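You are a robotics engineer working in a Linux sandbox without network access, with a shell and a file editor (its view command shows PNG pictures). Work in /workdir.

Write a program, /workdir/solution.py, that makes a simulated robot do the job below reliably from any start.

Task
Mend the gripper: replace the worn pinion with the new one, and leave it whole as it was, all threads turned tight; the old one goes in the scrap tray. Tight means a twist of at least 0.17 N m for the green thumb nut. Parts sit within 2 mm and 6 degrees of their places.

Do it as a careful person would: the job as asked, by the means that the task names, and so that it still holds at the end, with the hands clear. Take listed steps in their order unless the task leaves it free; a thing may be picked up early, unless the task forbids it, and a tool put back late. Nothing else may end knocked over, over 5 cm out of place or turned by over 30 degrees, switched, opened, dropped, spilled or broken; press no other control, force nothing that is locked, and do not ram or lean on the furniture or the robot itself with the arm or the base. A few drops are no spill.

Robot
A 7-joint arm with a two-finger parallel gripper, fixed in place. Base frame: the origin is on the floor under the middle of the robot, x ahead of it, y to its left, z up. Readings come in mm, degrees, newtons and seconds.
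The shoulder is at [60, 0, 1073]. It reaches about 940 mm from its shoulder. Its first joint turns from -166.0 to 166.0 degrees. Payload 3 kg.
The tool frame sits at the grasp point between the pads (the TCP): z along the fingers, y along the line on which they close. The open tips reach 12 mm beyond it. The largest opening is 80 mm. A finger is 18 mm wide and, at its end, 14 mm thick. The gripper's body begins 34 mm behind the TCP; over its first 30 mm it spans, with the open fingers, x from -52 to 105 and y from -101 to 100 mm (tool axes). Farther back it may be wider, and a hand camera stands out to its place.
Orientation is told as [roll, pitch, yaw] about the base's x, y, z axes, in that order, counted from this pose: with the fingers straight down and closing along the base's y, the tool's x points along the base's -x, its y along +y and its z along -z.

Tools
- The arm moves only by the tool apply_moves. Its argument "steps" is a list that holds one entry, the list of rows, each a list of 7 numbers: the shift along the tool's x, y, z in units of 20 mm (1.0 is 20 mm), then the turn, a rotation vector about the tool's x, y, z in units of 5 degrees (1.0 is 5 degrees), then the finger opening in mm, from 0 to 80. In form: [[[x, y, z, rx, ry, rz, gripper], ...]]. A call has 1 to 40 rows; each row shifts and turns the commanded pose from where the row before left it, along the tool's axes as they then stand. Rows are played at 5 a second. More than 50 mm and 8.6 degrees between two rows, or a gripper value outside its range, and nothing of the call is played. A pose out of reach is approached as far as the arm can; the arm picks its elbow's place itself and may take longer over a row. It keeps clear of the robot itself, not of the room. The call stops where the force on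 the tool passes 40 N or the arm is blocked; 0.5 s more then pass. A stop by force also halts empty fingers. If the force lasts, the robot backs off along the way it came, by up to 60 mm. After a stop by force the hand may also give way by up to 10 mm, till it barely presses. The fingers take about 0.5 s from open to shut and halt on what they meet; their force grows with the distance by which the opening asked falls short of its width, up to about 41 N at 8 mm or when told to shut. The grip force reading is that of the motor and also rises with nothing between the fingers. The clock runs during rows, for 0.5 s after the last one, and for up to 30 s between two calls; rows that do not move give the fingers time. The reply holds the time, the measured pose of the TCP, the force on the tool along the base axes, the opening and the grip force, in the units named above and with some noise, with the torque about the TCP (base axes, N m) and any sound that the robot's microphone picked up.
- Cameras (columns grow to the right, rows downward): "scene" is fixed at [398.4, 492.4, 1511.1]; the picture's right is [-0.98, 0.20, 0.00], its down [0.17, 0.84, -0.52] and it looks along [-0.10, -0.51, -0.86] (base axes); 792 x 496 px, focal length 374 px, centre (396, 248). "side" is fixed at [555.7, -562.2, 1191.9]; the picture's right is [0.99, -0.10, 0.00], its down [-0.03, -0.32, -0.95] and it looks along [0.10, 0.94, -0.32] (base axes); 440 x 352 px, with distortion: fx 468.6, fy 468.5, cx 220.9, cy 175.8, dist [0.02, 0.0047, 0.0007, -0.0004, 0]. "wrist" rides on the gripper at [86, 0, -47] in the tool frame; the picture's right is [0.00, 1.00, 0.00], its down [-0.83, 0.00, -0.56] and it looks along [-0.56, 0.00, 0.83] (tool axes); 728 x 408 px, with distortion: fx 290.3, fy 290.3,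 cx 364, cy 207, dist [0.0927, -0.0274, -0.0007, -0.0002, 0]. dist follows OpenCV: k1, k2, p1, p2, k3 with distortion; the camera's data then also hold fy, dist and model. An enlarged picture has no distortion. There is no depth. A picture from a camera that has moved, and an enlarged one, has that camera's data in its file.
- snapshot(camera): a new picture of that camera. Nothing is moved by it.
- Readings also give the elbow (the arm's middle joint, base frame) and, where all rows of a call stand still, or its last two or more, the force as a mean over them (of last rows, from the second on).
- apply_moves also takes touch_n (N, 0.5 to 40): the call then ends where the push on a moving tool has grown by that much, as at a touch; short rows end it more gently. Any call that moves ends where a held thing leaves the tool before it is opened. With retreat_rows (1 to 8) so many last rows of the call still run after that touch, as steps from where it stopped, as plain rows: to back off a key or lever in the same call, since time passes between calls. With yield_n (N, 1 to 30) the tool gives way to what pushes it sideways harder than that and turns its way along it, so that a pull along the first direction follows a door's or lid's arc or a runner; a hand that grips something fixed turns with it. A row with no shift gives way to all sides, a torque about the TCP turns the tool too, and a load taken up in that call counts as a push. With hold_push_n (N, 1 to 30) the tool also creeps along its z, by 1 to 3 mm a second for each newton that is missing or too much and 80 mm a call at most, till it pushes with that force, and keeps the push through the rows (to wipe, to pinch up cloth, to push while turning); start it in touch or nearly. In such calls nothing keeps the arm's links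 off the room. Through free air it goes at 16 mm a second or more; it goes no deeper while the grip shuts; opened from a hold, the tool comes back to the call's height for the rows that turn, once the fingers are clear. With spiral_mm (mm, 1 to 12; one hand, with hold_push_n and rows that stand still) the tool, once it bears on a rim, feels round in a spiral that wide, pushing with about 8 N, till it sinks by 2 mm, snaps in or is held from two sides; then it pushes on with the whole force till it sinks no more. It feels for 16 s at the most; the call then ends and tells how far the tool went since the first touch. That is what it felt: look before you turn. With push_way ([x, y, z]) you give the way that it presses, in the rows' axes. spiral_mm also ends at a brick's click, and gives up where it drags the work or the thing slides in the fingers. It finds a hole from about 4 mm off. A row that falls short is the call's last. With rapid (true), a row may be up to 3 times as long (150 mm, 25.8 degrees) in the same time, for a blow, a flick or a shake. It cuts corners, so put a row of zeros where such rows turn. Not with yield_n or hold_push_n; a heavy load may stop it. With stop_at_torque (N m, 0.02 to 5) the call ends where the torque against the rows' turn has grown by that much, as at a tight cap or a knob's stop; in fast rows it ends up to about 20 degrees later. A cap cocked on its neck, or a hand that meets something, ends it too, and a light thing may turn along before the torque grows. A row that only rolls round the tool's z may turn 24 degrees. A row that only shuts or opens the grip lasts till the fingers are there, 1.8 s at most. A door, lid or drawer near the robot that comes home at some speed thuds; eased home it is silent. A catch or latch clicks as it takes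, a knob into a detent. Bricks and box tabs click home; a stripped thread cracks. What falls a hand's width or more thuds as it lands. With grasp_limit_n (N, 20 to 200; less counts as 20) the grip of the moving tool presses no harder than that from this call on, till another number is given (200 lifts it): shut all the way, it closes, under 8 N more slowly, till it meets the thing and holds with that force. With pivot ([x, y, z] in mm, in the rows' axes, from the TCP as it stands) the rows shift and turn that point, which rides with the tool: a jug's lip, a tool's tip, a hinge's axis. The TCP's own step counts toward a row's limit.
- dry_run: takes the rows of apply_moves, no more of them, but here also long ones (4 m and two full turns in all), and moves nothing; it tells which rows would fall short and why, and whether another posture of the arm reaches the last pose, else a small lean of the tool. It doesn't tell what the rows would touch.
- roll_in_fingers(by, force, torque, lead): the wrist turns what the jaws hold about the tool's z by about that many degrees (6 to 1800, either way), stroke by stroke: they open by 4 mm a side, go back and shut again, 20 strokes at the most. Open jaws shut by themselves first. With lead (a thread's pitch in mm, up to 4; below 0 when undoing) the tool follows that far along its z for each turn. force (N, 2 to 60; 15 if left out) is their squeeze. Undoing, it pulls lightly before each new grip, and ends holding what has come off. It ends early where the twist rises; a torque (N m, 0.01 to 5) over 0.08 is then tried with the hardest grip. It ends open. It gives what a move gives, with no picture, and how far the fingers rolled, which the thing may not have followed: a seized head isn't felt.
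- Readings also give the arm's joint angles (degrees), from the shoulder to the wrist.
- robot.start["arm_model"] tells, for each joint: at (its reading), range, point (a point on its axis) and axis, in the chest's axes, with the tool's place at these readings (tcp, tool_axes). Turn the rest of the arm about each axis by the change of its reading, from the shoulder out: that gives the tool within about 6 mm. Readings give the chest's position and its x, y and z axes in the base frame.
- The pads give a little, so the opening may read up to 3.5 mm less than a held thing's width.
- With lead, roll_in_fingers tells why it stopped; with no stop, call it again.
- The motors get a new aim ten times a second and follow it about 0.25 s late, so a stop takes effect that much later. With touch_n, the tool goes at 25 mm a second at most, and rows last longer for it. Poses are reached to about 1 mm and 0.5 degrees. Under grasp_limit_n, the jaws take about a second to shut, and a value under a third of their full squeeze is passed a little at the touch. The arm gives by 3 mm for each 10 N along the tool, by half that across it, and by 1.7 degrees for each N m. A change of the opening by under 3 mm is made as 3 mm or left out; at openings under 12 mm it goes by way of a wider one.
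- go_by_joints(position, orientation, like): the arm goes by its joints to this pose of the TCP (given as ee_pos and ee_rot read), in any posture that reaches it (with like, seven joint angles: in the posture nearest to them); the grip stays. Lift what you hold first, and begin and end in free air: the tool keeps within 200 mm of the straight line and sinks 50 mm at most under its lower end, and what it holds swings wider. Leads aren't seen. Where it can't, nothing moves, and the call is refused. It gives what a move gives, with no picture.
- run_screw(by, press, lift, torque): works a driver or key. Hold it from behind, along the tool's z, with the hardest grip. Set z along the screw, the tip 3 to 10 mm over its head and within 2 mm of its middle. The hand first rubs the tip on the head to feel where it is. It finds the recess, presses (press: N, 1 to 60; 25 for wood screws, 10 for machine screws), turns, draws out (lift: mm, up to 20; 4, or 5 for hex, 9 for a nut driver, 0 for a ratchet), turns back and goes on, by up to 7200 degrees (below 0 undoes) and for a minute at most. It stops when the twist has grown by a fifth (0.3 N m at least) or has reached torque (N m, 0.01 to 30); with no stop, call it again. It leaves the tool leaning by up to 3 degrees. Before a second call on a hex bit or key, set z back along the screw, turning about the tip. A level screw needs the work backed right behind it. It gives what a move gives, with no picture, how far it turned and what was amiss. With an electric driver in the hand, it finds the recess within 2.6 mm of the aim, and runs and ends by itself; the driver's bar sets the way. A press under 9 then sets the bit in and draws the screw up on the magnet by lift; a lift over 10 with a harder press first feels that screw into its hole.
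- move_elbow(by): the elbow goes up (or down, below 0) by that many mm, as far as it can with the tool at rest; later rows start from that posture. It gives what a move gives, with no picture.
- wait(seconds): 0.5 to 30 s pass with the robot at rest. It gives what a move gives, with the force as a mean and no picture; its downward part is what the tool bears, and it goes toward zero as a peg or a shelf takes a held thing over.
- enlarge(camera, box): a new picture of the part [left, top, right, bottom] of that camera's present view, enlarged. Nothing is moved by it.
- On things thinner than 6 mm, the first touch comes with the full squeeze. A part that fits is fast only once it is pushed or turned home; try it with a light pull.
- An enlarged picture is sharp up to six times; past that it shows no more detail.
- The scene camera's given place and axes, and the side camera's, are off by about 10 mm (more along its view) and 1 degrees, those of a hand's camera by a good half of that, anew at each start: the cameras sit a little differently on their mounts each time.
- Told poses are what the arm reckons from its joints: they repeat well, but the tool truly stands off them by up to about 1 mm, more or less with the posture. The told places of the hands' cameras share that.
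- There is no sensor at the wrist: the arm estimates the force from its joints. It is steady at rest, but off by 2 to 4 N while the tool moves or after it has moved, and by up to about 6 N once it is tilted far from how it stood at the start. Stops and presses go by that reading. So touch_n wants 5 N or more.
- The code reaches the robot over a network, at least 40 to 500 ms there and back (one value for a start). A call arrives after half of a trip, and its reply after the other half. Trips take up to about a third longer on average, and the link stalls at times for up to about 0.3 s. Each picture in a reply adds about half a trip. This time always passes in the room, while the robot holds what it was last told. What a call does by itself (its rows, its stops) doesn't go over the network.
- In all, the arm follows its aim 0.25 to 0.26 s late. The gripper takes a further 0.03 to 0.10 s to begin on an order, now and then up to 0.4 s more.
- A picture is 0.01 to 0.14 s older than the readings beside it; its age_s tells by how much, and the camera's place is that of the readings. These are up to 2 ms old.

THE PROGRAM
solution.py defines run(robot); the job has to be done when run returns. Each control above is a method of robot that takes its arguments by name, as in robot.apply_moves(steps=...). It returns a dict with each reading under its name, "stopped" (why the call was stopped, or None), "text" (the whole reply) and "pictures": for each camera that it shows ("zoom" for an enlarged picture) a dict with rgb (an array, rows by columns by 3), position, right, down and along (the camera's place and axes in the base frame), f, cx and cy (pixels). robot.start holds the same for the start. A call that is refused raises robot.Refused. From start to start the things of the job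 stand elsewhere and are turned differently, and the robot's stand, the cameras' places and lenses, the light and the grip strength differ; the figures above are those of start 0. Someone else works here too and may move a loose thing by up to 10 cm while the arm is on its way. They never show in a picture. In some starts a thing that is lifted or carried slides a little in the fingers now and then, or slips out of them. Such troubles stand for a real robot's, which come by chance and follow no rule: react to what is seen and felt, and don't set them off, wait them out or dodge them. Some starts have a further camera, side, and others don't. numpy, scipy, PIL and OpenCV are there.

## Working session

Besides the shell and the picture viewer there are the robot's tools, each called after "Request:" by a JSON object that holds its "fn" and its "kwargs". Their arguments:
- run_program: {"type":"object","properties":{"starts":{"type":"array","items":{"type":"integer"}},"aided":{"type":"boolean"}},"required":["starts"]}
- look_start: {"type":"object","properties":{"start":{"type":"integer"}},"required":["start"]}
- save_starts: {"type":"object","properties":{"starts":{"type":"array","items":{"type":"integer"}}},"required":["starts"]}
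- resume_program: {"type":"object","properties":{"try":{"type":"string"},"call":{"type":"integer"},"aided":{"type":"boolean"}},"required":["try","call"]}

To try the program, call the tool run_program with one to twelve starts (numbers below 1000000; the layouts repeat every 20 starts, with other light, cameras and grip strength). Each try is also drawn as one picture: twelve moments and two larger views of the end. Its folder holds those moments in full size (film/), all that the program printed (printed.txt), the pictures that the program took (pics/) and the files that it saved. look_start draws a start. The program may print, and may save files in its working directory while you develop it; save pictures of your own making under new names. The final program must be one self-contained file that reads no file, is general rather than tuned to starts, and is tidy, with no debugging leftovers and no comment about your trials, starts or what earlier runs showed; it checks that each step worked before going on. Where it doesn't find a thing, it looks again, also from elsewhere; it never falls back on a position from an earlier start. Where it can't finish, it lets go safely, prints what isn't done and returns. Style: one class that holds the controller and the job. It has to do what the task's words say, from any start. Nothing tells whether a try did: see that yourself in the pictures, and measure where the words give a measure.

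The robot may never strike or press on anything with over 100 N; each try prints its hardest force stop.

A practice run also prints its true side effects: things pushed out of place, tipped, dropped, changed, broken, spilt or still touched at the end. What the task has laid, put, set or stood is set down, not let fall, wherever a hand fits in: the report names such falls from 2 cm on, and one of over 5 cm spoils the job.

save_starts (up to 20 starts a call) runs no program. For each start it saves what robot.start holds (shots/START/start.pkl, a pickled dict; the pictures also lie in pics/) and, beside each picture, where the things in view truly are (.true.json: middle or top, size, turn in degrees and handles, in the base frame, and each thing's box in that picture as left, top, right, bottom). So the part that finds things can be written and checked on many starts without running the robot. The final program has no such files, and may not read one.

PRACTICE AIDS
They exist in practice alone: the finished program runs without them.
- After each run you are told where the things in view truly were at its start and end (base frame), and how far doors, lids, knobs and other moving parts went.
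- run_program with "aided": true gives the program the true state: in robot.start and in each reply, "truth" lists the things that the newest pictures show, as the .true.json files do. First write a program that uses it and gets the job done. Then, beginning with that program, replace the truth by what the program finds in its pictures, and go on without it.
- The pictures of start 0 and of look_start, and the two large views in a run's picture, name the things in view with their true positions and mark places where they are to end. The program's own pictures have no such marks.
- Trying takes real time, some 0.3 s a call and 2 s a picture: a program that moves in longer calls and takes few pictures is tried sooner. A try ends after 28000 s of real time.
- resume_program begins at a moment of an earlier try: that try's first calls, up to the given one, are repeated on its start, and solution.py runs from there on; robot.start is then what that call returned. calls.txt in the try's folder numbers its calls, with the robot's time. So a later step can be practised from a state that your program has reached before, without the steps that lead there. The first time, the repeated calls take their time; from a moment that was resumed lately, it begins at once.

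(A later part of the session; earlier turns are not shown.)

```bash
cd /workdir; sed -n 1,375p main.py
```

```text
"""Replace the worn pinion of a small rack-and-pinion gripper.

Lengths are in mm, angles in degrees. The gripper under repair is called the unit. Its frame has
the origin on the table under the shaft, x along the bridge (away from the robot) and z up.
A part's frame has the origin in the middle of its top face and z along its axis.
A pose of the hand is [x, y, z, roll, lean, yaw], with the yaw not wrapped.
"""
from contextlib import suppress
from functools import lru_cache
from itertools import combinations, product
from types import SimpleNamespace as Record

import cv2
import numpy as np
from scipy.optimize import differential_evolution, least_squares
from scipy.spatial import Delaunay
from scipy.spatial.transform import Rotation

X, Y, Z = np.eye(3)
FINGERS_DOWN = np.diag([-1., 1., -1.])
SHOULDER = np.array([60., 0., 1073.])
WRIST_BACK, WRIST_ASIDE, WRIST_REACH, EASY_REACH = 207, 88, 716, 590
YAW_RANGE = (-95, 185)          # of the hand, counted from the direction in which the arm points
LEANS = (0, -10, -16, -22, -26, -32, 10, 20, 30, 40, 48, 52, 56, 64)
GIVE = .3                       # of the arm along the tool, for each newton
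TIP = 11.7                      # of the fingers, beyond the TCP
CELL, CELLS = 2, 500            # of the map, which is centred on the unit
MARGINS = (0, 2, 4, 7, 10, 14)
STUD, PITCH, THREAD = 48, 1.0, 6.0
JAW_PLACES, JAW_TOP = (-48.3, 48.3), 124
JAW_GRIP, JAW_BULGE = 110, 2.4  # height at which a jaw is pinched, and how far outward of its top the fingers meet
TIGHT, TWIST_ERROR = .17, .23   # N m: the twist asked for, and how far the reading may be off while turning
SEATED = 2.5                    # how much too high a seated part may seem; one that is caught stands higher
TRAY_HEIGHT, TRAY_FLOOR = 28, 4

# Boxes are (x0, x1, y0, y1, z0, z1).
UNIT = [(-34, 34, -66, 66, 28, 71), (-60, 60, -11, 11, 35, 60), (-3, 3, -3, 3, 58, 93),
        (42, 54, -6, 6, 60, 106), (-54, -42, -6, 6, 60, 106), (-10, 10, 42, 57, 70, 124), (-10, 10, -57, -42, 70, 124),
        (-46, 46, -26, 26, 0, 8), (-26, 26, -46, 46, 0, 8), (-37, 37, -37, 37, 0, 8), (-28, 28, -28, 28, 0, 30)]
HAND = [(-22, 22, -102, 102, -50, -34), (-33, 33, -102, 102, -105, -50), (-54, -29, -32, 32, -105, -50),
        (66, 106, -16, 16, -75, -34), (30, 90, -10, 10, -110, -62), (-48, 48, -48, 48, -150, -105),
        (-70, 70, -70, 70, -260, -150)]


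@lru_cache(4096)
def turn(yaw, lean=0., roll=0.):
    return Rotation.from_euler('xyz', [roll, lean, yaw], degrees=True).as_matrix()


def tool_axes(pose):
    return turn(*pose[:2:-1]) @ FINGERS_DOWN


def heading(vector):
    return np.degrees(np.arctan2(vector[1], vector[0]))


def tilt(axes):
    return np.degrees(np.arctan2(np.hypot(*axes[:2, 2]), axes[2, 2]))


def wrap(angle, period=360):
    return (angle + period / 2) % period - period / 2


def at_height(pose, z):
    return np.r_[pose[:2], z, pose[3:]]


def corners(box, grown=0.):
    return np.array(list(product(*(np.reshape(box, (3, 2)) + [-grown, grown]))), float)


def lattice(low, high, step):
    return np.stack(np.meshgrid(*(np.linspace(a, b, int((b - a) / step) + 2) for a, b in zip(low, high))), -1)


def skin(boxes):
    """Points all over the surfaces of these boxes."""
    grids = [(lattice(box[::2], box[1::2], 5), box) for box in boxes]
    return np.vstack([grid[((grid == box[::2]) | (grid == box[1::2])).any(-1)] for grid, box in grids])


def filling(solids):
    """Points all through these convex solids, each given by its corners."""
    grids = [(lattice(solid.min(0), solid.max(0), 3), solid) for solid in solids]
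    return np.vstack(solids + [grid[Delaunay(solid).find_simplex(grid) >= 0] for grid, solid in grids])


def paint(shape, hulls):
    """The pixels under the hull of any of these sets of picture points."""
    image = np.zeros(shape[:2], np.uint8)
    for hull in hulls:
        cv2.fillConvexPoly(image, cv2.convexHull(np.int32(np.clip(hull, -1e5, 1e5) * 8)), 1, shift=3)
    return image > 0


def fingers(opening):
    half = opening / 2
    return [(-9, 9, *sorted((side * half, side * (half + thick))), *span)
            for side in (-1, 1) for thick, span in ((14, (-6, TIP)), (24, (-34, -6)))]


def circle(radius, count, z=0., x=0.):
    angles = np.arange(count) * 2 * np.pi / count
    return np.c_[x + radius * np.cos(angles), radius * np.sin(angles), np.full(count, z)]


def lathe(*rings):
    return np.vstack([circle(radius, 24, z) for radius, z in rings])


def outline(points, eye=1e9 * Z):
    """Edge samples along a closed line: the place, and the way to its left as seen from the eye."""
    inward = np.cross(eye - points, np.roll(points, -1, 0) - np.roll(points, 1, 0))
    return np.c_[points, inward / np.linalg.norm(inward, axis=1)[:, None]]


def washer(outer, inner):
    return np.vstack([outline(circle(outer, 40)), outline(circle(inner, 24)[::-1])])


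FLANK = np.array([[11.2, -1.4, -12], [12.3, -1.35, -12], [13.5, -1.1, -12], [14.8, -.75, -12], [15.9, -.4, -12]])
TEETH = [np.vstack([FLANK, FLANK[::-1] * [1, -1, 1]]) @ turn(k * 360 / 14) for k in range(14)]
PLATE = np.vstack([circle(7.5, 12, z, x) + y * Y for x, y, z in product((-52.4, 52.4), (-8.3, 8.3), (-13.9, -19.7))])

# solids: convex pieces; face: edges that show from above; grips: where on its axis the fingers may take it,
# along which of its axes they then close (None: any way across) and its width there, the usual one first;
# rise: TCP over the top face in that grip; lift: travel till it is off its shaft or studs;
# period: turn after which it is the same (0: round).
NUT = dict(solids=[lathe((11.15, 0), (11.9, -.8), (11.9, -8.8)), lathe((8.2, -8.8), (8.2, -13))],
           face=washer(11.15, 3.5), grips=[(-4.5, None, 23), (-6.5, Z, 13)],
           height=13, radius=12, rise=1.5, lift=10, period=0)
BRIDGE = dict(solids=[PLATE, lathe((10.8, -.5), (10.8, -14)), corners((19.5, 25, -14, 14, -39.6, -19)),
                      corners((-25, -19.5, -14, 14, -39.6, -19))],
              face=np.vstack([outline(circle(3.5, 8, -13.9, x)[::-1]) for x in (-STUD, STUD)]),
              grips=[(-5, X, 21), (-32, X, 50), (-5, None, 21), (-17, Y, 31), (-10, Z, 20)],
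              height=39.6, radius=62, rise=0, lift=23, period=360)
COLLAR = dict(solids=[lathe((9.3, 0), (10, -.7), (10, -8.5))], face=washer(9.3, 4.2),
              grips=[(-4.5, None, 19), (-4.5, Z, 9)], height=9, radius=10, rise=4.5, lift=13, period=0)
PINION = dict(solids=[lathe((8.5, 0), (8.5, -12)), lathe((11.4, -12), (11.4, -22))]
              + [np.vstack([tooth, tooth - 10 * Z]) for tooth in TEETH],
              face=np.vstack([washer(8.3, 3.3)] + [outline(tooth)[[1, 2, 3, 6, 7, 8]] for tooth in TEETH]),
              grips=[(-5, None, 16), (-17, None, 31), (-11, Z, 22)],
              height=22, radius=16, rise=4.5, lift=35, period=360 / 14)
JAW = Record(solids=[], face=np.array([[x, y, 0, 0, -np.sign(y), 0] for x in range(-7, 8) for y in (-3.2, 3.2)]))


class Mender:
    """Controller and job. A step that fails its check raises RuntimeError."""

    def __init__(self, robot):
        self.robot, self.reply = robot, robot.start
        self.pose, self.doubt = self.measured(), 1.
        self.opening = float(np.clip(self.reply['grip_width'], 0, 80))
        self.mount = np.zeros(6)
        self.hand = skin(HAND)
        self.held = self.jaws = None
        self.origin = self.axes = self.yaw = self.table_colour = None
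        self.table, self.free, self.blocked, self.tray = np.zeros((4, CELLS, CELLS), bool)
        self.overviews, self.missed = [], []
        self.lens = robot.start['pictures']['wrist']
        back = tool_axes(self.pose).T
        self.eye = back @ (self.lens['position'] - self.pose[:3])
        self.eye_axes = self.told_axes(self.lens) @ back.T

        def part(name, kind, colour, seat, mounted=True):
            return Record(name=name, colour=colour, seat=seat, mounted=mounted, place=None, axes=np.eye(3),
                          cloud=filling(kind['solids']), width=kind['grips'][0][2], **kind)
        self.nuts = [part('near nut', NUT, 'green', 109 * Z - STUD * X),
                     part('far nut', NUT, 'green', 109 * Z + STUD * X)]
        self.bridge = part('bridge', BRIDGE, 'black', 110 * Z)
        self.collar = part('collar', COLLAR, 'brass', 89 * Z)
        self.worn = part('worn pinion', PINION, 'brown', 80 * Z)
        self.new = part('new pinion', PINION, 'white', 80 * Z, mounted=False)
        self.parts = [*self.nuts, self.bridge, self.collar, self.worn, self.new]

    # ---- Motion

    def measured(self):
        position, (roll, lean, yaw) = self.reply['ee_pos'], self.reply['ee_rot']
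        near = heading(position - SHOULDER) - self.reply['joint angles'][6]
        return np.r_[position, roll, lean, near + wrap(yaw - near)]

    def play(self, poses, opening, **options):
        """Lead the hand through these poses, one a row, and keep track of the commanded pose.

        Returns whether the call ran to its end.
        """
        start, rows = self.pose, []
        for before, after in zip([start, *poses], poses):
            back = tool_axes(before).T
            spin = Rotation.from_matrix(back @ tool_axes(after)).as_rotvec(degrees=True)
            rows.append([*map(float, back @ (after - before)[:3] / 20), *map(float, spin / 5), float(opening)])
        self.reply = self.robot.apply_moves(steps=[rows], **options)
        self.opening = opening
        stopped, now, way = self.reply['stopped'], self.measured(), poses[-1] - start
        short = 'out of reach' in self.reply['text']
        if short or 'hold_push_n' in options or (stopped and "row's line" not in stopped):
            self.pose, self.doubt = now, 1.
            if 'hold_push_n' in options:
                self.pose[2] -= GIVE * max(self.reply['contact_force'][2], 0)
        elif stopped:
            self.pose, self.doubt = start + way * np.clip((now - start) @ way / (way @ way), 0, 1), self.doubt + .2
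        else:
            self.pose, self.doubt = poses[-1], self.doubt + .01
            if not options and self.reply['finger_force'] < 5:
                gain = self.doubt / (self.doubt + 1)
                self.pose, self.doubt = self.pose + gain * (now - self.pose), gain
        if self.held and self.reply['grip_width'] < self.held.span - 6:
            self.held = None
            raise RuntimeError('it slipped out of the fingers')
        if short:
            raise RuntimeError('a pose is out of reach')
        if stopped and not options:
            raise RuntimeError('the hand met something')
        return not stopped

    def move(self, pose, opening=None, step=40., **options):
        """Go straight to a pose, by at most step mm a row. Returns whether the hand got there."""
        way = pose - self.pose
        count = int(max(np.linalg.norm(way[:3]) / step, np.linalg.norm(way[3:]) / 8)) + 1
        poses = [*np.linspace(self.pose, pose, count + 1)[1:]] + [pose] * (not options)
        opening = self.opening if opening is None else opening
        return all(self.play(poses[k:k + 40], opening, **options) for k in range(0, len(poses), 40))

    def feel(self, z, step=2., force=7):
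        """Go up or down to height z, or till the hand meets something. Returns whether it got there."""
        return self.move(at_height(self.pose, z), step=step, touch_n=force)

    def grip(self, opening):
        self.play([self.pose], opening)

    def spin(self, yaw, opening, rate=23., **options):
        """Set the fingers, then turn the hand about its own axis."""
        count = int(abs(yaw - self.pose[5]) / rate) + 1
        return self.play(list(np.linspace(self.pose, np.r_[self.pose[:5], yaw], count + 1)), opening, **options)

    def travel(self, pose, opening=None, stay_high=False):
        """Go to a pose over everything in the way; with stay_high, stop where things come near."""
        opening = self.opening if opening is None else opening
        body, heights, route = self.body(max(opening, self.opening)), self.heights()[-1], self.route(pose)
        level = max(self.lowest(on_way, body, heights) for ends in zip([self.pose, *route], route)
                    for on_way in np.linspace(*ends, 25))
        level = max(level, self.origin[2] + 45 + (self.held.height if self.held else 0))
        self.missed.append(pose)
        if level > self.pose[2] + 1:
            self.move(at_height(self.pose, level))
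        for corner in route:
            self.move(at_height(corner, max(level, corner[2])), opening)
        z = max(pose[2] + 30, self.lowest(pose, body, heights)) if stay_high else pose[2]
        if self.pose[2] > z + 2:
            self.move(at_height(pose, z))
        self.missed.pop()

    def square_arm(self):
        """Swing the elbow back over the line from shoulder to hand, if it has wandered off. Needs free air."""
        joints, outward = self.reply['joint angles'], heading(self.pose[:3] - SHOULDER)
        if abs(joints[2]) > 40:
            with suppress(self.robot.Refused):
                self.reply = self.robot.go_by_joints(
                    position=self.pose[:3].tolist(), orientation=self.pose[3:].tolist(),
                    like=[outward, 0, 0, 120, 0, 60, outward - self.pose[5]])
            self.pose, self.doubt = self.measured(), 1.

    # ---- Reach and clearance

    @staticmethod
    def reachable(pose):
        wrist = pose[:3] - WRIST_BACK * tool_axes(pose)[:, 2] - SHOULDER
        out, aside = np.hypot(*wrist[:2]), pose[5] - heading(wrist)
        slope = np.radians(pose[4]) * np.cos(np.radians(aside))
        span = np.hypot(out - WRIST_ASIDE * np.cos(slope), wrist[2] + WRIST_ASIDE * np.sin(slope))
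        return 250 < span < WRIST_REACH and YAW_RANGE[0] <= aside <= YAW_RANGE[1]

    def within_reach(self, *poses):
        """These poses, drawn toward the robot till the way from the first to the last is in reach; or none."""
        for share in np.arange(0, .5, .02):
            nearer = [pose - share * np.r_[pose[:2] - SHOULDER[:2], 0, 0, 0, 0] for pose in poses]
            if all(map(self.reachable, np.linspace(nearer[0], nearer[-1], 20)[1:-1])):
                return nearer
        return []

    def route(self, pose):
        """The corners of a way to this pose that stays in reach."""
        between = self.within_reach(self.pose, pose)
        return [*between, pose] if between and (between[-1] != pose).any() else [pose]

    def world(self, local):
        return np.asarray(local, float) @ self.axes.T + self.origin

    def local(self, points):
        return (points - self.origin) @ self.axes

    def cell(self, points):
        """Index into the map of these places."""
        index = np.clip(np.rint(self.local(points)[..., :2] / CELL).astype(int) + CELLS // 2, 0, CELLS - 1)
        return index[..., 0], index[..., 1]

    def map_places(self, height):
        steps = (np.arange(CELLS) - CELLS // 2) * CELL
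        return self.world(np.stack(np.meshgrid(steps, steps, [height], indexing='ij'), -1)[:, :, 0])

    def footprint(self, points):
        """The cells under the hull of these points."""
        return paint(self.free.shape, [np.c_[self.cell(points)[::-1]]])

    def solids(self, parts):
        """The convex pieces of the unit, and of those of these parts whose places are known."""
        return [self.world(corners(box)) for box in UNIT] + [
            solid @ part.axes.T + part.place for part in parts if part.place is not None for solid in part.solids]

    def relief(self, without=None):
        """Height over the table of the tray, the unit, the parts that lie about and all else.

        What hides the table is taken to rise steeply from its near edge.
        """
        rows = np.arange(CELLS)[:, None]
        depth = (rows - np.maximum.accumulate(~self.blocked * rows)) * CELL
        relief = np.float32(self.blocked * np.minimum(25 + 2 * depth, 280))
        floor = cv2.erode(np.uint8(self.tray), np.ones((7, 7))) > 0
        relief[self.tray] = np.where(floor, 0, TRAY_HEIGHT + 4)[self.tray]
        for solid in self.solids(part for part in self.parts if part is not without):
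            relief = np.maximum(relief, self.footprint(solid) * np.float32(solid[:, 2].max() - self.origin[2]))
        return relief

    def heights(self, without=None):
        """The relief grown by each of the margins. The bare table doesn't count."""
        relief = self.relief(without)
        grown = [cv2.dilate(relief, cv2.getStructuringElement(cv2.MORPH_ELLIPSE, (2 * (m // CELL) + 1,) * 2))
                 for m in MARGINS]
        return [np.where(g > 0, g + m, -50) + self.origin[2] for g, m in zip(grown, MARGINS)]

    def body(self, opening):
        """Points all over the hand and what it holds, in the tool's frame."""
        if self.held is None:
            return np.vstack([self.hand, skin(fingers(opening))])
        carried = self.held.cloud @ self.held.hand_axes.T + self.held.hand_place
        return np.vstack([self.hand, skin(fingers(self.held.span + 12)), carried])

    def lowest(self, pose, body, heights):
        """The least height of the TCP at which the body is over these heights."""
        points = body @ tool_axes(pose).T + at_height(pose[:3], 0)
        return (heights[self.cell(points)] - points[:, 2]).max()

    def clearance(self, pose, body, heights):
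        """The widest of the margins that the body keeps at this pose, or -1."""
        points = body @ tool_axes(pose).T + pose[:3]
        cells = self.cell(points)
        return max((m for m, h in zip(MARGINS, heights) if (h[cells] <= points[:, 2]).all()), default=-1)

    def yaws(self, place):
        return heading(place - SHOULDER) + np.arange(YAW_RANGE[0] + 5, YAW_RANGE[1], 10)

    def best_option(self, options, heights, least, allowed=lambda option: True):
        """The option in reach that is best for its cost and the room round its body at its pose, or None.

        Poses like one at which the hand has failed are passed over.
        """
        best, lowest_cost = None, np.inf

        def full_cost(option, body):
            room = self.clearance(option.pose, body, heights)
            return option.cost + 3 * (MARGINS[-1] - room) + 50 * max(4 - room, 0) if room >= least else np.inf
        for option in sorted(options, key=lambda option: option.cost):
            if (option.cost < lowest_cost and full_cost(option, option.body[::23]) < lowest_cost
                    and self.reachable(option.pose) and allowed(option)
                    and all(np.linalg.norm(option.pose - pose) > 12 for pose in self.missed)):
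                cost = full_cost(option, option.body)
                if cost < lowest_cost:
                    best, lowest_cost = option, cost
        return best

    # ---- Seeing
```

```bash
cd /workdir; sed -n 875,1303p main.py
```

```text
    def look_at_seat(self, part):
        """See and note whether the part is on its shaft or studs. Returns whether it is down on its seat."""
        seat = self.world(part.seat)
        for ahead, yaw in ((0, 0), (10, 30)):
            self.travel(self.over(at_height(part.seat + ahead * X, 150 + part.radius / 2), yaw), 50)
            view = self.look(seat - 5 * Z, part.radius + 12)
            freedoms = self.shifts([Z], 9) + self.shifts([self.axes[:, 1]], 1) + self.twist(part, Z, 13)
            place, axes, score = self.match(view, part, seat + 6 * Z, self.axes, freedoms)
            part.mounted = score > .2 and self.shows(view, part, place, axes) > .5
            if part.mounted:
                part.place, part.axes = at_height(seat, max(place[2], seat[2])), axes
                return -4 < place[2] - seat[2] < SEATED
        part.place = None
        return False

    def jaw_places(self):
        """Where the tops of the unit's two jaws are along their travel."""
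        self.travel(self.over([10, 0, 185]), 50)
        view = self.look(self.world(JAW_TOP * Z), 40)
        return np.array([self.local(self.match(view, JAW, self.world([0, y, JAW_TOP]), self.axes,
                                               self.shifts([self.axes[:, 1]], 12), .5)[0])[1] for y in JAW_PLACES])

    # ---- Handling

    def take(self, part, grip):
        """Shut the fingers on a part that is known to be between them. Returns whether they hold it."""
        site, _, part.span = grip
        self.grip(0)
        if abs(self.reply['grip_width'] - part.span) > 3:
            self.grip(min(max(self.reply['grip_width'], part.span) + 12, 80))
            return False
        pose = self.measured()
        back = tool_axes(pose).T
        part.hand_axes = back @ part.axes
        part.hand_place = back @ (part.place - pose[:3]) * [1, 0, 1] - site * part.hand_axes[1, 2] * Y
        part.place, part.mounted, self.held = None, False, part
        return True

    def carried(self, pose):
        """Place and axes of the held part with the hand at this pose."""
        axes = tool_axes(pose)
        return pose[:3] + axes @ self.held.hand_place, axes @ self.held.hand_axes

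    def check_hold(self):
        """Look how the held part has slid or turned in the fingers. Returns whether it was made out."""
        part = self.held
        view = self.look(self.carried(self.pose)[0] - 6 * Z, min(part.radius, 25) + 10)
        across = view.tool.T[:2] if part is self.bridge else view.tool.T[1:2]
        freedoms = self.shifts([Z], 7) + self.shifts(across, 1) + self.twist(part, Z, 12)
        place, axes, score = self.match(view, part, view.tcp + view.tool @ part.hand_place - 2 * Z,
                                        view.tool @ part.hand_axes, freedoms)
        if score > .18:
            part.hand_place, part.hand_axes = (place - view.tcp) @ view.tool, view.tool.T @ axes
        return score > .18

    def release(self):
        width, self.held = self.held.span, None
        self.grip(width + 10)

    def grasps(self, part):
        """The ways to take a part where it is. Those that can't set it upright at once cost more, as do
        those with little slack in the opening, or with the site near the edge of the pads.
        """
        for grip in part.grips:
            site, way, width = grip
            ups = np.array([turn(0, lean)[2] for lean in LEANS
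                            if (self.hand @ (turn(0, lean) @ FINGERS_DOWN)[2]).min() > -max(part.height + site, 14)])
            axis = part.axes @ (Z if way is None else way)
            bodies = {slack: self.body(width + slack) for slack in (14, 8)}
            for yaw, lean in product(self.yaws(part.place), LEANS):
                wanted = turn(yaw) @ Y
                line = wanted - axis * (axis @ wanted) if way is None else axis * (axis @ wanted)
                if np.linalg.norm(line) < .92 or abs(line[2]) > .35:
                    continue
                roll = np.degrees(np.arcsin(line[2] / np.linalg.norm(line) / np.cos(np.radians(lean))))
                angles = np.r_[roll, lean, yaw + wrap(heading(line) - heading(turn(yaw, lean, roll) @ Y))]
                tool = turn(*angles[::-1])
                left = np.degrees(np.arccos(min((ups @ tool.T @ part.axes[:, 2]).max(), 1)))
                cost = 4 * left + abs(lean) / 2 + abs(roll) + abs(yaw - self.pose[5]) / 20
                square = grip is part.grips[0] and tilt(part.axes) == 0 == lean and (way is None or axis @ line < 0)
                for slack, beside in product(bodies, (0, -6, 6)):
                    straight = square and not beside
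                    for back in [part.rise - site] if straight else (2, 6, 8, 10, 11.5, 13):
                        place = part.place + site * part.axes[:, 2] + tool @ [beside, 0, back]
                        inset = min(TIP - back, 9 - abs(beside))
                        extra = 0 if straight else 90 - 4 * inset + 20 * max(1 - inset, 0) + abs(beside)
                        yield Record(cost=cost + extra - 3 * slack, pose=np.r_[place, angles], body=bodies[slack],
                                     grip=grip, opening=width + slack, straight=straight)

    def best_grasp(self, part):
        """The best grasp whose fingers come down clear of the part and of what it lies on."""
        cloud, floor = part.cloud @ part.axes.T + part.place, self.floor(part.place)
        swept = np.vstack([cloud - rise * Z for rise in range(0, 31, 6)])

        def allowed(grasp):
            axes = tool_axes(grasp.pose)
            if min((self.hand @ axes[2]).min() - 3, (grasp.body @ axes[2]).min() - 1) < floor - grasp.pose[2]:
                return False
            x, y, z = ((swept - grasp.pose[:3]) @ axes).T
            level_with_fingers = (abs(x) < 10) & (z < TIP + .5) & (z > -40)
            return not (level_with_fingers & ((abs(y) > grasp.grip[2] / 2 + 3) | (z < -31))).any()
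        best = self.best_option(self.grasps(part), self.heights(part), 0, allowed)
        if best is None:
            raise RuntimeError('there is no room to take it')
        return best

    def pick(self, part):
        """Take a loose part. One that is to be fitted is laid anew till it can stand straight in the fingers."""
        for _ in range(12):
            self.locate(part)
            grasp = self.best_grasp(part)
            self.travel(grasp.pose, grasp.opening, stay_high=True)
            if self.feel(grasp.pose[2] + 8, 5):
                self.feel(grasp.pose[2])
            if self.measured()[2] > grasp.pose[2] + 2:
                self.missed.append(grasp.pose)
                continue
            if grasp.straight:
                view = self.look(part.place, min(part.radius, 25) + 10)
                place, _, score = self.match(view, part, part.place, part.axes, self.shifts([X, Y], 4))
                if score < .15:
                    self.missed.append(grasp.pose)
                if score < .15 or np.linalg.norm(place - part.place) > 3.5:
                    continue
            if not self.take(part, grasp.grip):
                self.missed.append(grasp.pose)
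                continue
            if grasp.straight or part is self.worn:
                return
            self.raise_clear()
            self.lay_aside()
        raise RuntimeError('it could not be taken')

    def raise_clear(self):
        if not self.feel(self.pose[2] + self.held.lift + 3, 3, 15):
            raise RuntimeError('it is stuck')

    def pose_to_put(self, spots, least):
        """The best pose that brings the held part down on one of these (cost, spot).

        The part is as upright as can be; if it has to tip, then toward the robot, where it is easiest to right.
        """
        part, body, options = self.held, self.body(self.opening), []
        spots = sorted(spots, key=lambda spot: spot[0])[:60]
        for yaw, lean in product(self.yaws(self.origin), LEANS):
            pose = np.r_[0, 0, 0, 0, lean, yaw]
            place, axes = self.carried(pose)
            foot = at_height(place - axes[:, 2] * part.height / 2, (body @ tool_axes(pose)[2]).min())
            if (self.hand @ tool_axes(pose)[2]).min() < foot[2] + 3:
                continue
            awkward = max(abs(wrap(heading(axes[:, 0]) - self.yaw)) - 40, 0) * (part is self.bridge)
            outward = axes[:2, 2] @ self.axes[:2, 0]
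            cost = 4 * tilt(axes) + 20 * outward + awkward / 2 + abs(yaw - self.pose[5]) / 20
            options += [Record(cost=cost + more, pose=pose + np.r_[spot - foot, 0, 0, 0], body=body)
                        for more, spot in spots]
        best = self.best_option(options, self.heights(), least)
        return None if best is None else best.pose

    def put_down(self, pose, early):
        """Lower the held part till it bears, at most so much too early, let go and draw the fingers back along
        their length. Returns whether it did.
        """
        part, z, doubt = self.held, pose[2], 8
        self.travel(pose, stay_high=True)
        before = self.carried(self.pose)[0][2]
        if tilt(part.hand_axes) > 179 and part is not self.worn and self.check_hold():
            z, doubt = z + before - self.carried(self.pose)[0][2], 0
        if self.feel(z + 8 + doubt, 5):
            self.feel(z - 5 - doubt, 1.5, 6)
        if not -4 - doubt < self.measured()[2] - z < early + doubt:
            self.move(at_height(self.pose, self.pose[2] + 20))
            return False
        place, axes = self.carried(self.measured())
        self.release()
        if tilt(axes) < 8:
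            place, axes = at_height(place, self.floor(place) + part.height), turn(heading(axes[:, 0]))
        self.note(part, place, axes)
        self.move(self.pose - np.r_[40 * tool_axes(self.pose)[:, 2], 0, 0, 0], step=5, touch_n=9)
        return True

    def lay_aside(self):
        """Set the held part down on bare table with room all round: near by, or where it is easy to right."""
        part = self.held
        for _ in range(3):
            room = self.depth(self.free & ~self.tray & (self.relief() == 0))[::8, ::8] - part.radius
            places, roomy = self.map_places(0)[::8, ::8], room > 20
            if tilt(part.hand_axes) > 179:
                costs = np.linalg.norm(places - self.pose[:3], axis=-1) - 4 * np.minimum(room, 50)
            else:
                costs = abs(np.linalg.norm(places - SHOULDER, axis=-1) - EASY_REACH) - 4 * np.minimum(room, 80)
            pose = self.pose_to_put(zip(costs[roomy], places[roomy]), MARGINS[-1])
            if pose is not None and self.put_down(pose, 4):
                return
            self.take_overviews()
            self.chart()
        raise RuntimeError('no place was found to lay it down')

    def look_at_tray(self):
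        """Put the tray on the map as a close look shows it. Returns that view."""
        for _ in range(3):
            if self.tray.any():
                view = self.look_down(self.map_places(TRAY_HEIGHT)[self.tray].mean(0), 110, 220)
                area = self.tray.sum()
                if view is not None and self.find_tray([view]) and self.tray.sum() > .7 * area:
                    return view
            self.take_overviews()
            self.chart()
        raise RuntimeError('the scrap tray was not found')

    def scrap(self):
        """Set the worn pinion down in the tray, and see that it lies there."""
        worn = self.worn
        for _ in range(5):
            view, depth = self.look_at_tray(), self.depth(self.tray)
            if self.held:
                places, inside = self.map_places(TRAY_FLOOR)[::3, ::3], depth[::3, ::3] > 24
                pose = self.pose_to_put(zip(-2 * depth[::3, ::3][inside], places[inside]), 2)
                if pose is not None:
                    self.put_down(pose, 12)
                continue
            if worn.place is None or self.shows(view, worn, worn.place, worn.axes) < .3:
                self.locate(worn)
            if depth[self.cell(worn.place)] > 8:
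                return
            self.pick(worn)
        raise RuntimeError('it could not be put in the tray')

    # ---- The job

    def stroke_ends(self, nut):
        return heading(self.world(nut.seat) - SHOULDER) + np.array(YAW_RANGE) + [1, -1]

    def reach_in(self, pose, opening):
        """Bring the open fingers down round something on the unit."""
        self.travel(pose, opening, stay_high=True)
        if not (self.feel(pose[2] + 6, 5, 9) and self.feel(pose[2], 2, 9)):
            raise RuntimeError('something is in the way of the fingers')

    def unscrew(self, nut):
        """Undo a nut stroke by stroke, till it comes away with a light pull."""
        start, end = self.stroke_ends(nut)
        rise = PITCH * (end - start) / 360
        self.reach_in(np.r_[nut.place + nut.rise * Z, 0, 0, start], nut.width + 10)
        for _ in range(14):
            self.spin(end, 0)
            z, place = self.pose[2], nut.place + rise * Z
            if self.local(place)[2] - nut.seat[2] > THREAD - 1:
                nut.place = place
                if not self.take(nut, nut.grips[0]):
                    break
                if self.feel(z + 9, 1, 8):
                    return
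            nut.place, nut.mounted, self.held = place, True, None
            self.move(at_height(self.pose, z + rise), nut.width + 10)
            self.spin(start, nut.width + 10)
        raise RuntimeError('it did not come off')

    def lift_off(self, part):
        self.reach_in(np.r_[part.place + part.rise * Z, 0, 0, self.yaw + 90], part.width + 10)
        if not self.take(part, part.grips[0]):
            raise RuntimeError('it is not in its place')
        self.raise_clear()

    def remove(self, part):
        """Take a part off the unit, or up from where it fell, and put it away."""
        if part.mounted:
            (self.unscrew if part.colour == 'green' else self.lift_off)(part)
        elif part is not self.worn:
            self.pick(part)
        (self.scrap if part is self.worn else self.lay_aside)()

    def pose_on_seat(self, yaw):
        """The pose near this yaw that has the held part on its seat."""
        part = self.held
        if part.period:
            axes = self.carried(np.r_[0, 0, 0, 0, 0, yaw])[1]
            yaw += wrap(self.yaw - heading(axes[:, 0]), part.period)
        return np.r_[self.world(part.seat) - self.carried(np.r_[0, 0, 0, 0, 0, yaw])[0], 0, 0, yaw]

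    def thread_on(self, yaw, short=0.):
        """Lower the held part over its shaft or studs, to so far short of its seat."""
        part = self.held
        self.travel(self.pose_on_seat(yaw) + np.r_[0, 0, part.lift + 12, 0, 0, 0], stay_high=True)
        for twist in (0, 1, -1):
            if not self.check_hold():
                raise RuntimeError('it is askew in the fingers')
            pose = self.pose_on_seat(yaw) + np.r_[0, 0, 0, 0, 0, twist * 70 / part.radius]
            goal = pose[2] + short
            self.move(at_height(pose, pose[2] + part.lift + 12), step=10)
            self.feel(pose[2] + part.lift + 3, 4)
            self.feel(goal - 3, 1.5)
            if self.measured()[2] > goal + SEATED:
                self.play([self.pose] * 3, 0, hold_push_n=8, spiral_mm=3)
            if self.measured()[2] > goal + SEATED:
                self.feel(goal - 3, 1.5)
            if self.measured()[2] < goal + SEATED:
                return
            self.move(at_height(self.pose, pose[2] + part.lift + 12), step=5)
        raise RuntimeError('it does not go on')

    def let_go_on_unit(self):
        part = self.held
        part.place, part.axes = self.carried(self.measured())
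        part.mounted = True
        self.release()

    def screw_on(self, nut):
        """Set the held nut on its stud, run it down stroke by stroke and turn it tight."""
        end, start = self.stroke_ends(nut)
        sink = PITCH * (start - end) / 360
        self.thread_on(start, THREAD)
        z = self.pose_on_seat(start)[2] + THREAD - 1
        self.play([at_height(self.pose_on_seat(yaw), z) for yaw in np.linspace(start, end, 37)], 0)
        self.let_go_on_unit()
        strokes = int((THREAD + .2) / sink) + 1
        for stroke in range(1, strokes + 3):
            over = nut.rise + max(THREAD - (stroke + .5) * sink, 0)
            self.move(np.r_[self.world(nut.seat + over * Z), 0, 0, self.pose[5]])
            self.spin(start, nut.width + 10)
            tight = stroke >= strokes and self.tighten(nut, end)
            if stroke < strokes:
                self.spin(end, 0)
            self.grip(nut.width + 10)
            if tight:
                return
        raise RuntimeError('it did not get tight')

    def tighten(self, nut, end):
        """Turn on, with a new grip each time. Returns whether the twist was twice surely over the one asked for.

        A stop by torque eases the nut a little, so a plain turn in which the pads slip comes last.
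        """
        count = 0
        while count < 2 and self.pose[5] - 60 > end:
            self.grip(nut.width + 10)
            self.grip(0)
            self.spin(self.pose[5] - 40, 0, 4, stop_at_torque=TIGHT + TWIST_ERROR)
            count += 'torque' in (self.reply['stopped'] or '')
        self.spin(self.pose[5] - 20, 0, 4)
        return count == 2

    def restore_jaws(self):
        """See that the unit's jaws stand as they did at first. One that doesn't is slid back between the fingers."""
        aims, pinched = self.jaws + JAW_BULGE * np.sign(self.jaws), set()
        for _ in range(6):
            errors = self.jaw_places() - self.jaws
            side = abs(errors).argmax()
            if abs(errors[side]) < 1:
                return
            aims[side] -= np.clip(errors[side], -2, 2) * (side in pinched)
            pinched.add(side)
            self.reach_in(self.over([0, aims[side], JAW_GRIP]), 26 + 2 * abs(errors[side]))
            self.grip(0)
            self.grip(26)
        raise RuntimeError('the jaws of the gripper do not stand as they did')

    def fit(self, part):
        """Put a part in its place, and see that it is there. One that sits wrongly comes off first."""
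        if part.mounted:
            self.remove(part)
        if part is self.new:
            self.restore_jaws()
        self.pick(part)
        if part.colour == 'green':
            self.screw_on(part)
        else:
            self.thread_on(self.yaw + 90)
            self.let_go_on_unit()
        if not self.look_at_seat(part):
            raise RuntimeError('it is not seated')
        if part is self.new:
            self.restore_jaws()

    def free_hand(self):
        """Lay down what the hand holds, or open it and draw it up."""
        if self.held:
            self.raise_clear()
            self.lay_aside()
        self.grip(min(max(self.reply['grip_width'] + 10, 33), 80))
        self.feel(self.pose[2] + 30, 5, 15)

    def persist(self, step, part):
        """Do a step with a part. After a trouble, free the hand, see where the part is and try again."""
        for attempt in range(4):
            try:
                if attempt:
                    self.free_hand()
                    if part.mounted or part.place is None:
                        self.look_at_seat(part)
                return step(part)
            except RuntimeError as trouble:
                print(f'Trouble with the {part.name}: {trouble}.')
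        raise RuntimeError(f'the troubles with the {part.name} did not end')

    def mend(self):
        """Do the whole job. Whatever stops it, tell what is left to do and draw the hand clear."""
        steps = [(self.remove, part) for part in (*self.nuts, self.bridge, self.collar, self.worn)]
        steps += [(self.fit, part) for part in (self.new, self.collar, self.bridge, *self.nuts)]
        try:
            self.find_unit()
            self.calibrate()
            self.chart()
            for place in self.candidates(self.new)[:1]:
                self.note(self.new, place + self.new.height / 2 * Z, self.axes)
            self.jaws = self.jaw_places()
            while steps:
                self.persist(*steps[0])
                del steps[0]
            self.restore_jaws()
            print('The gripper is mended.')
        except Exception as trouble:
            left = [f'{step.__name__} the {part.name}' for step, part in steps] + ['check the jaws']
            print(f'Stopped: {trouble}. Not done: {", ".join(left)}.')
        self.withdraw()

    def withdraw(self):
        """End with an empty, open hand high over the table."""
        try:
            self.free_hand()
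            if self.origin is not None:
                for pose in self.within_reach(at_height(self.pose, self.origin[2] + 300) * [1, 1, 1, 0, 0, 1]):
                    self.travel(pose, 80)
        except (RuntimeError, self.robot.Refused) as trouble:
            print(f'The hand could not be drawn clear: {trouble}.')


def run(robot):
    Mender(robot).mend()
```

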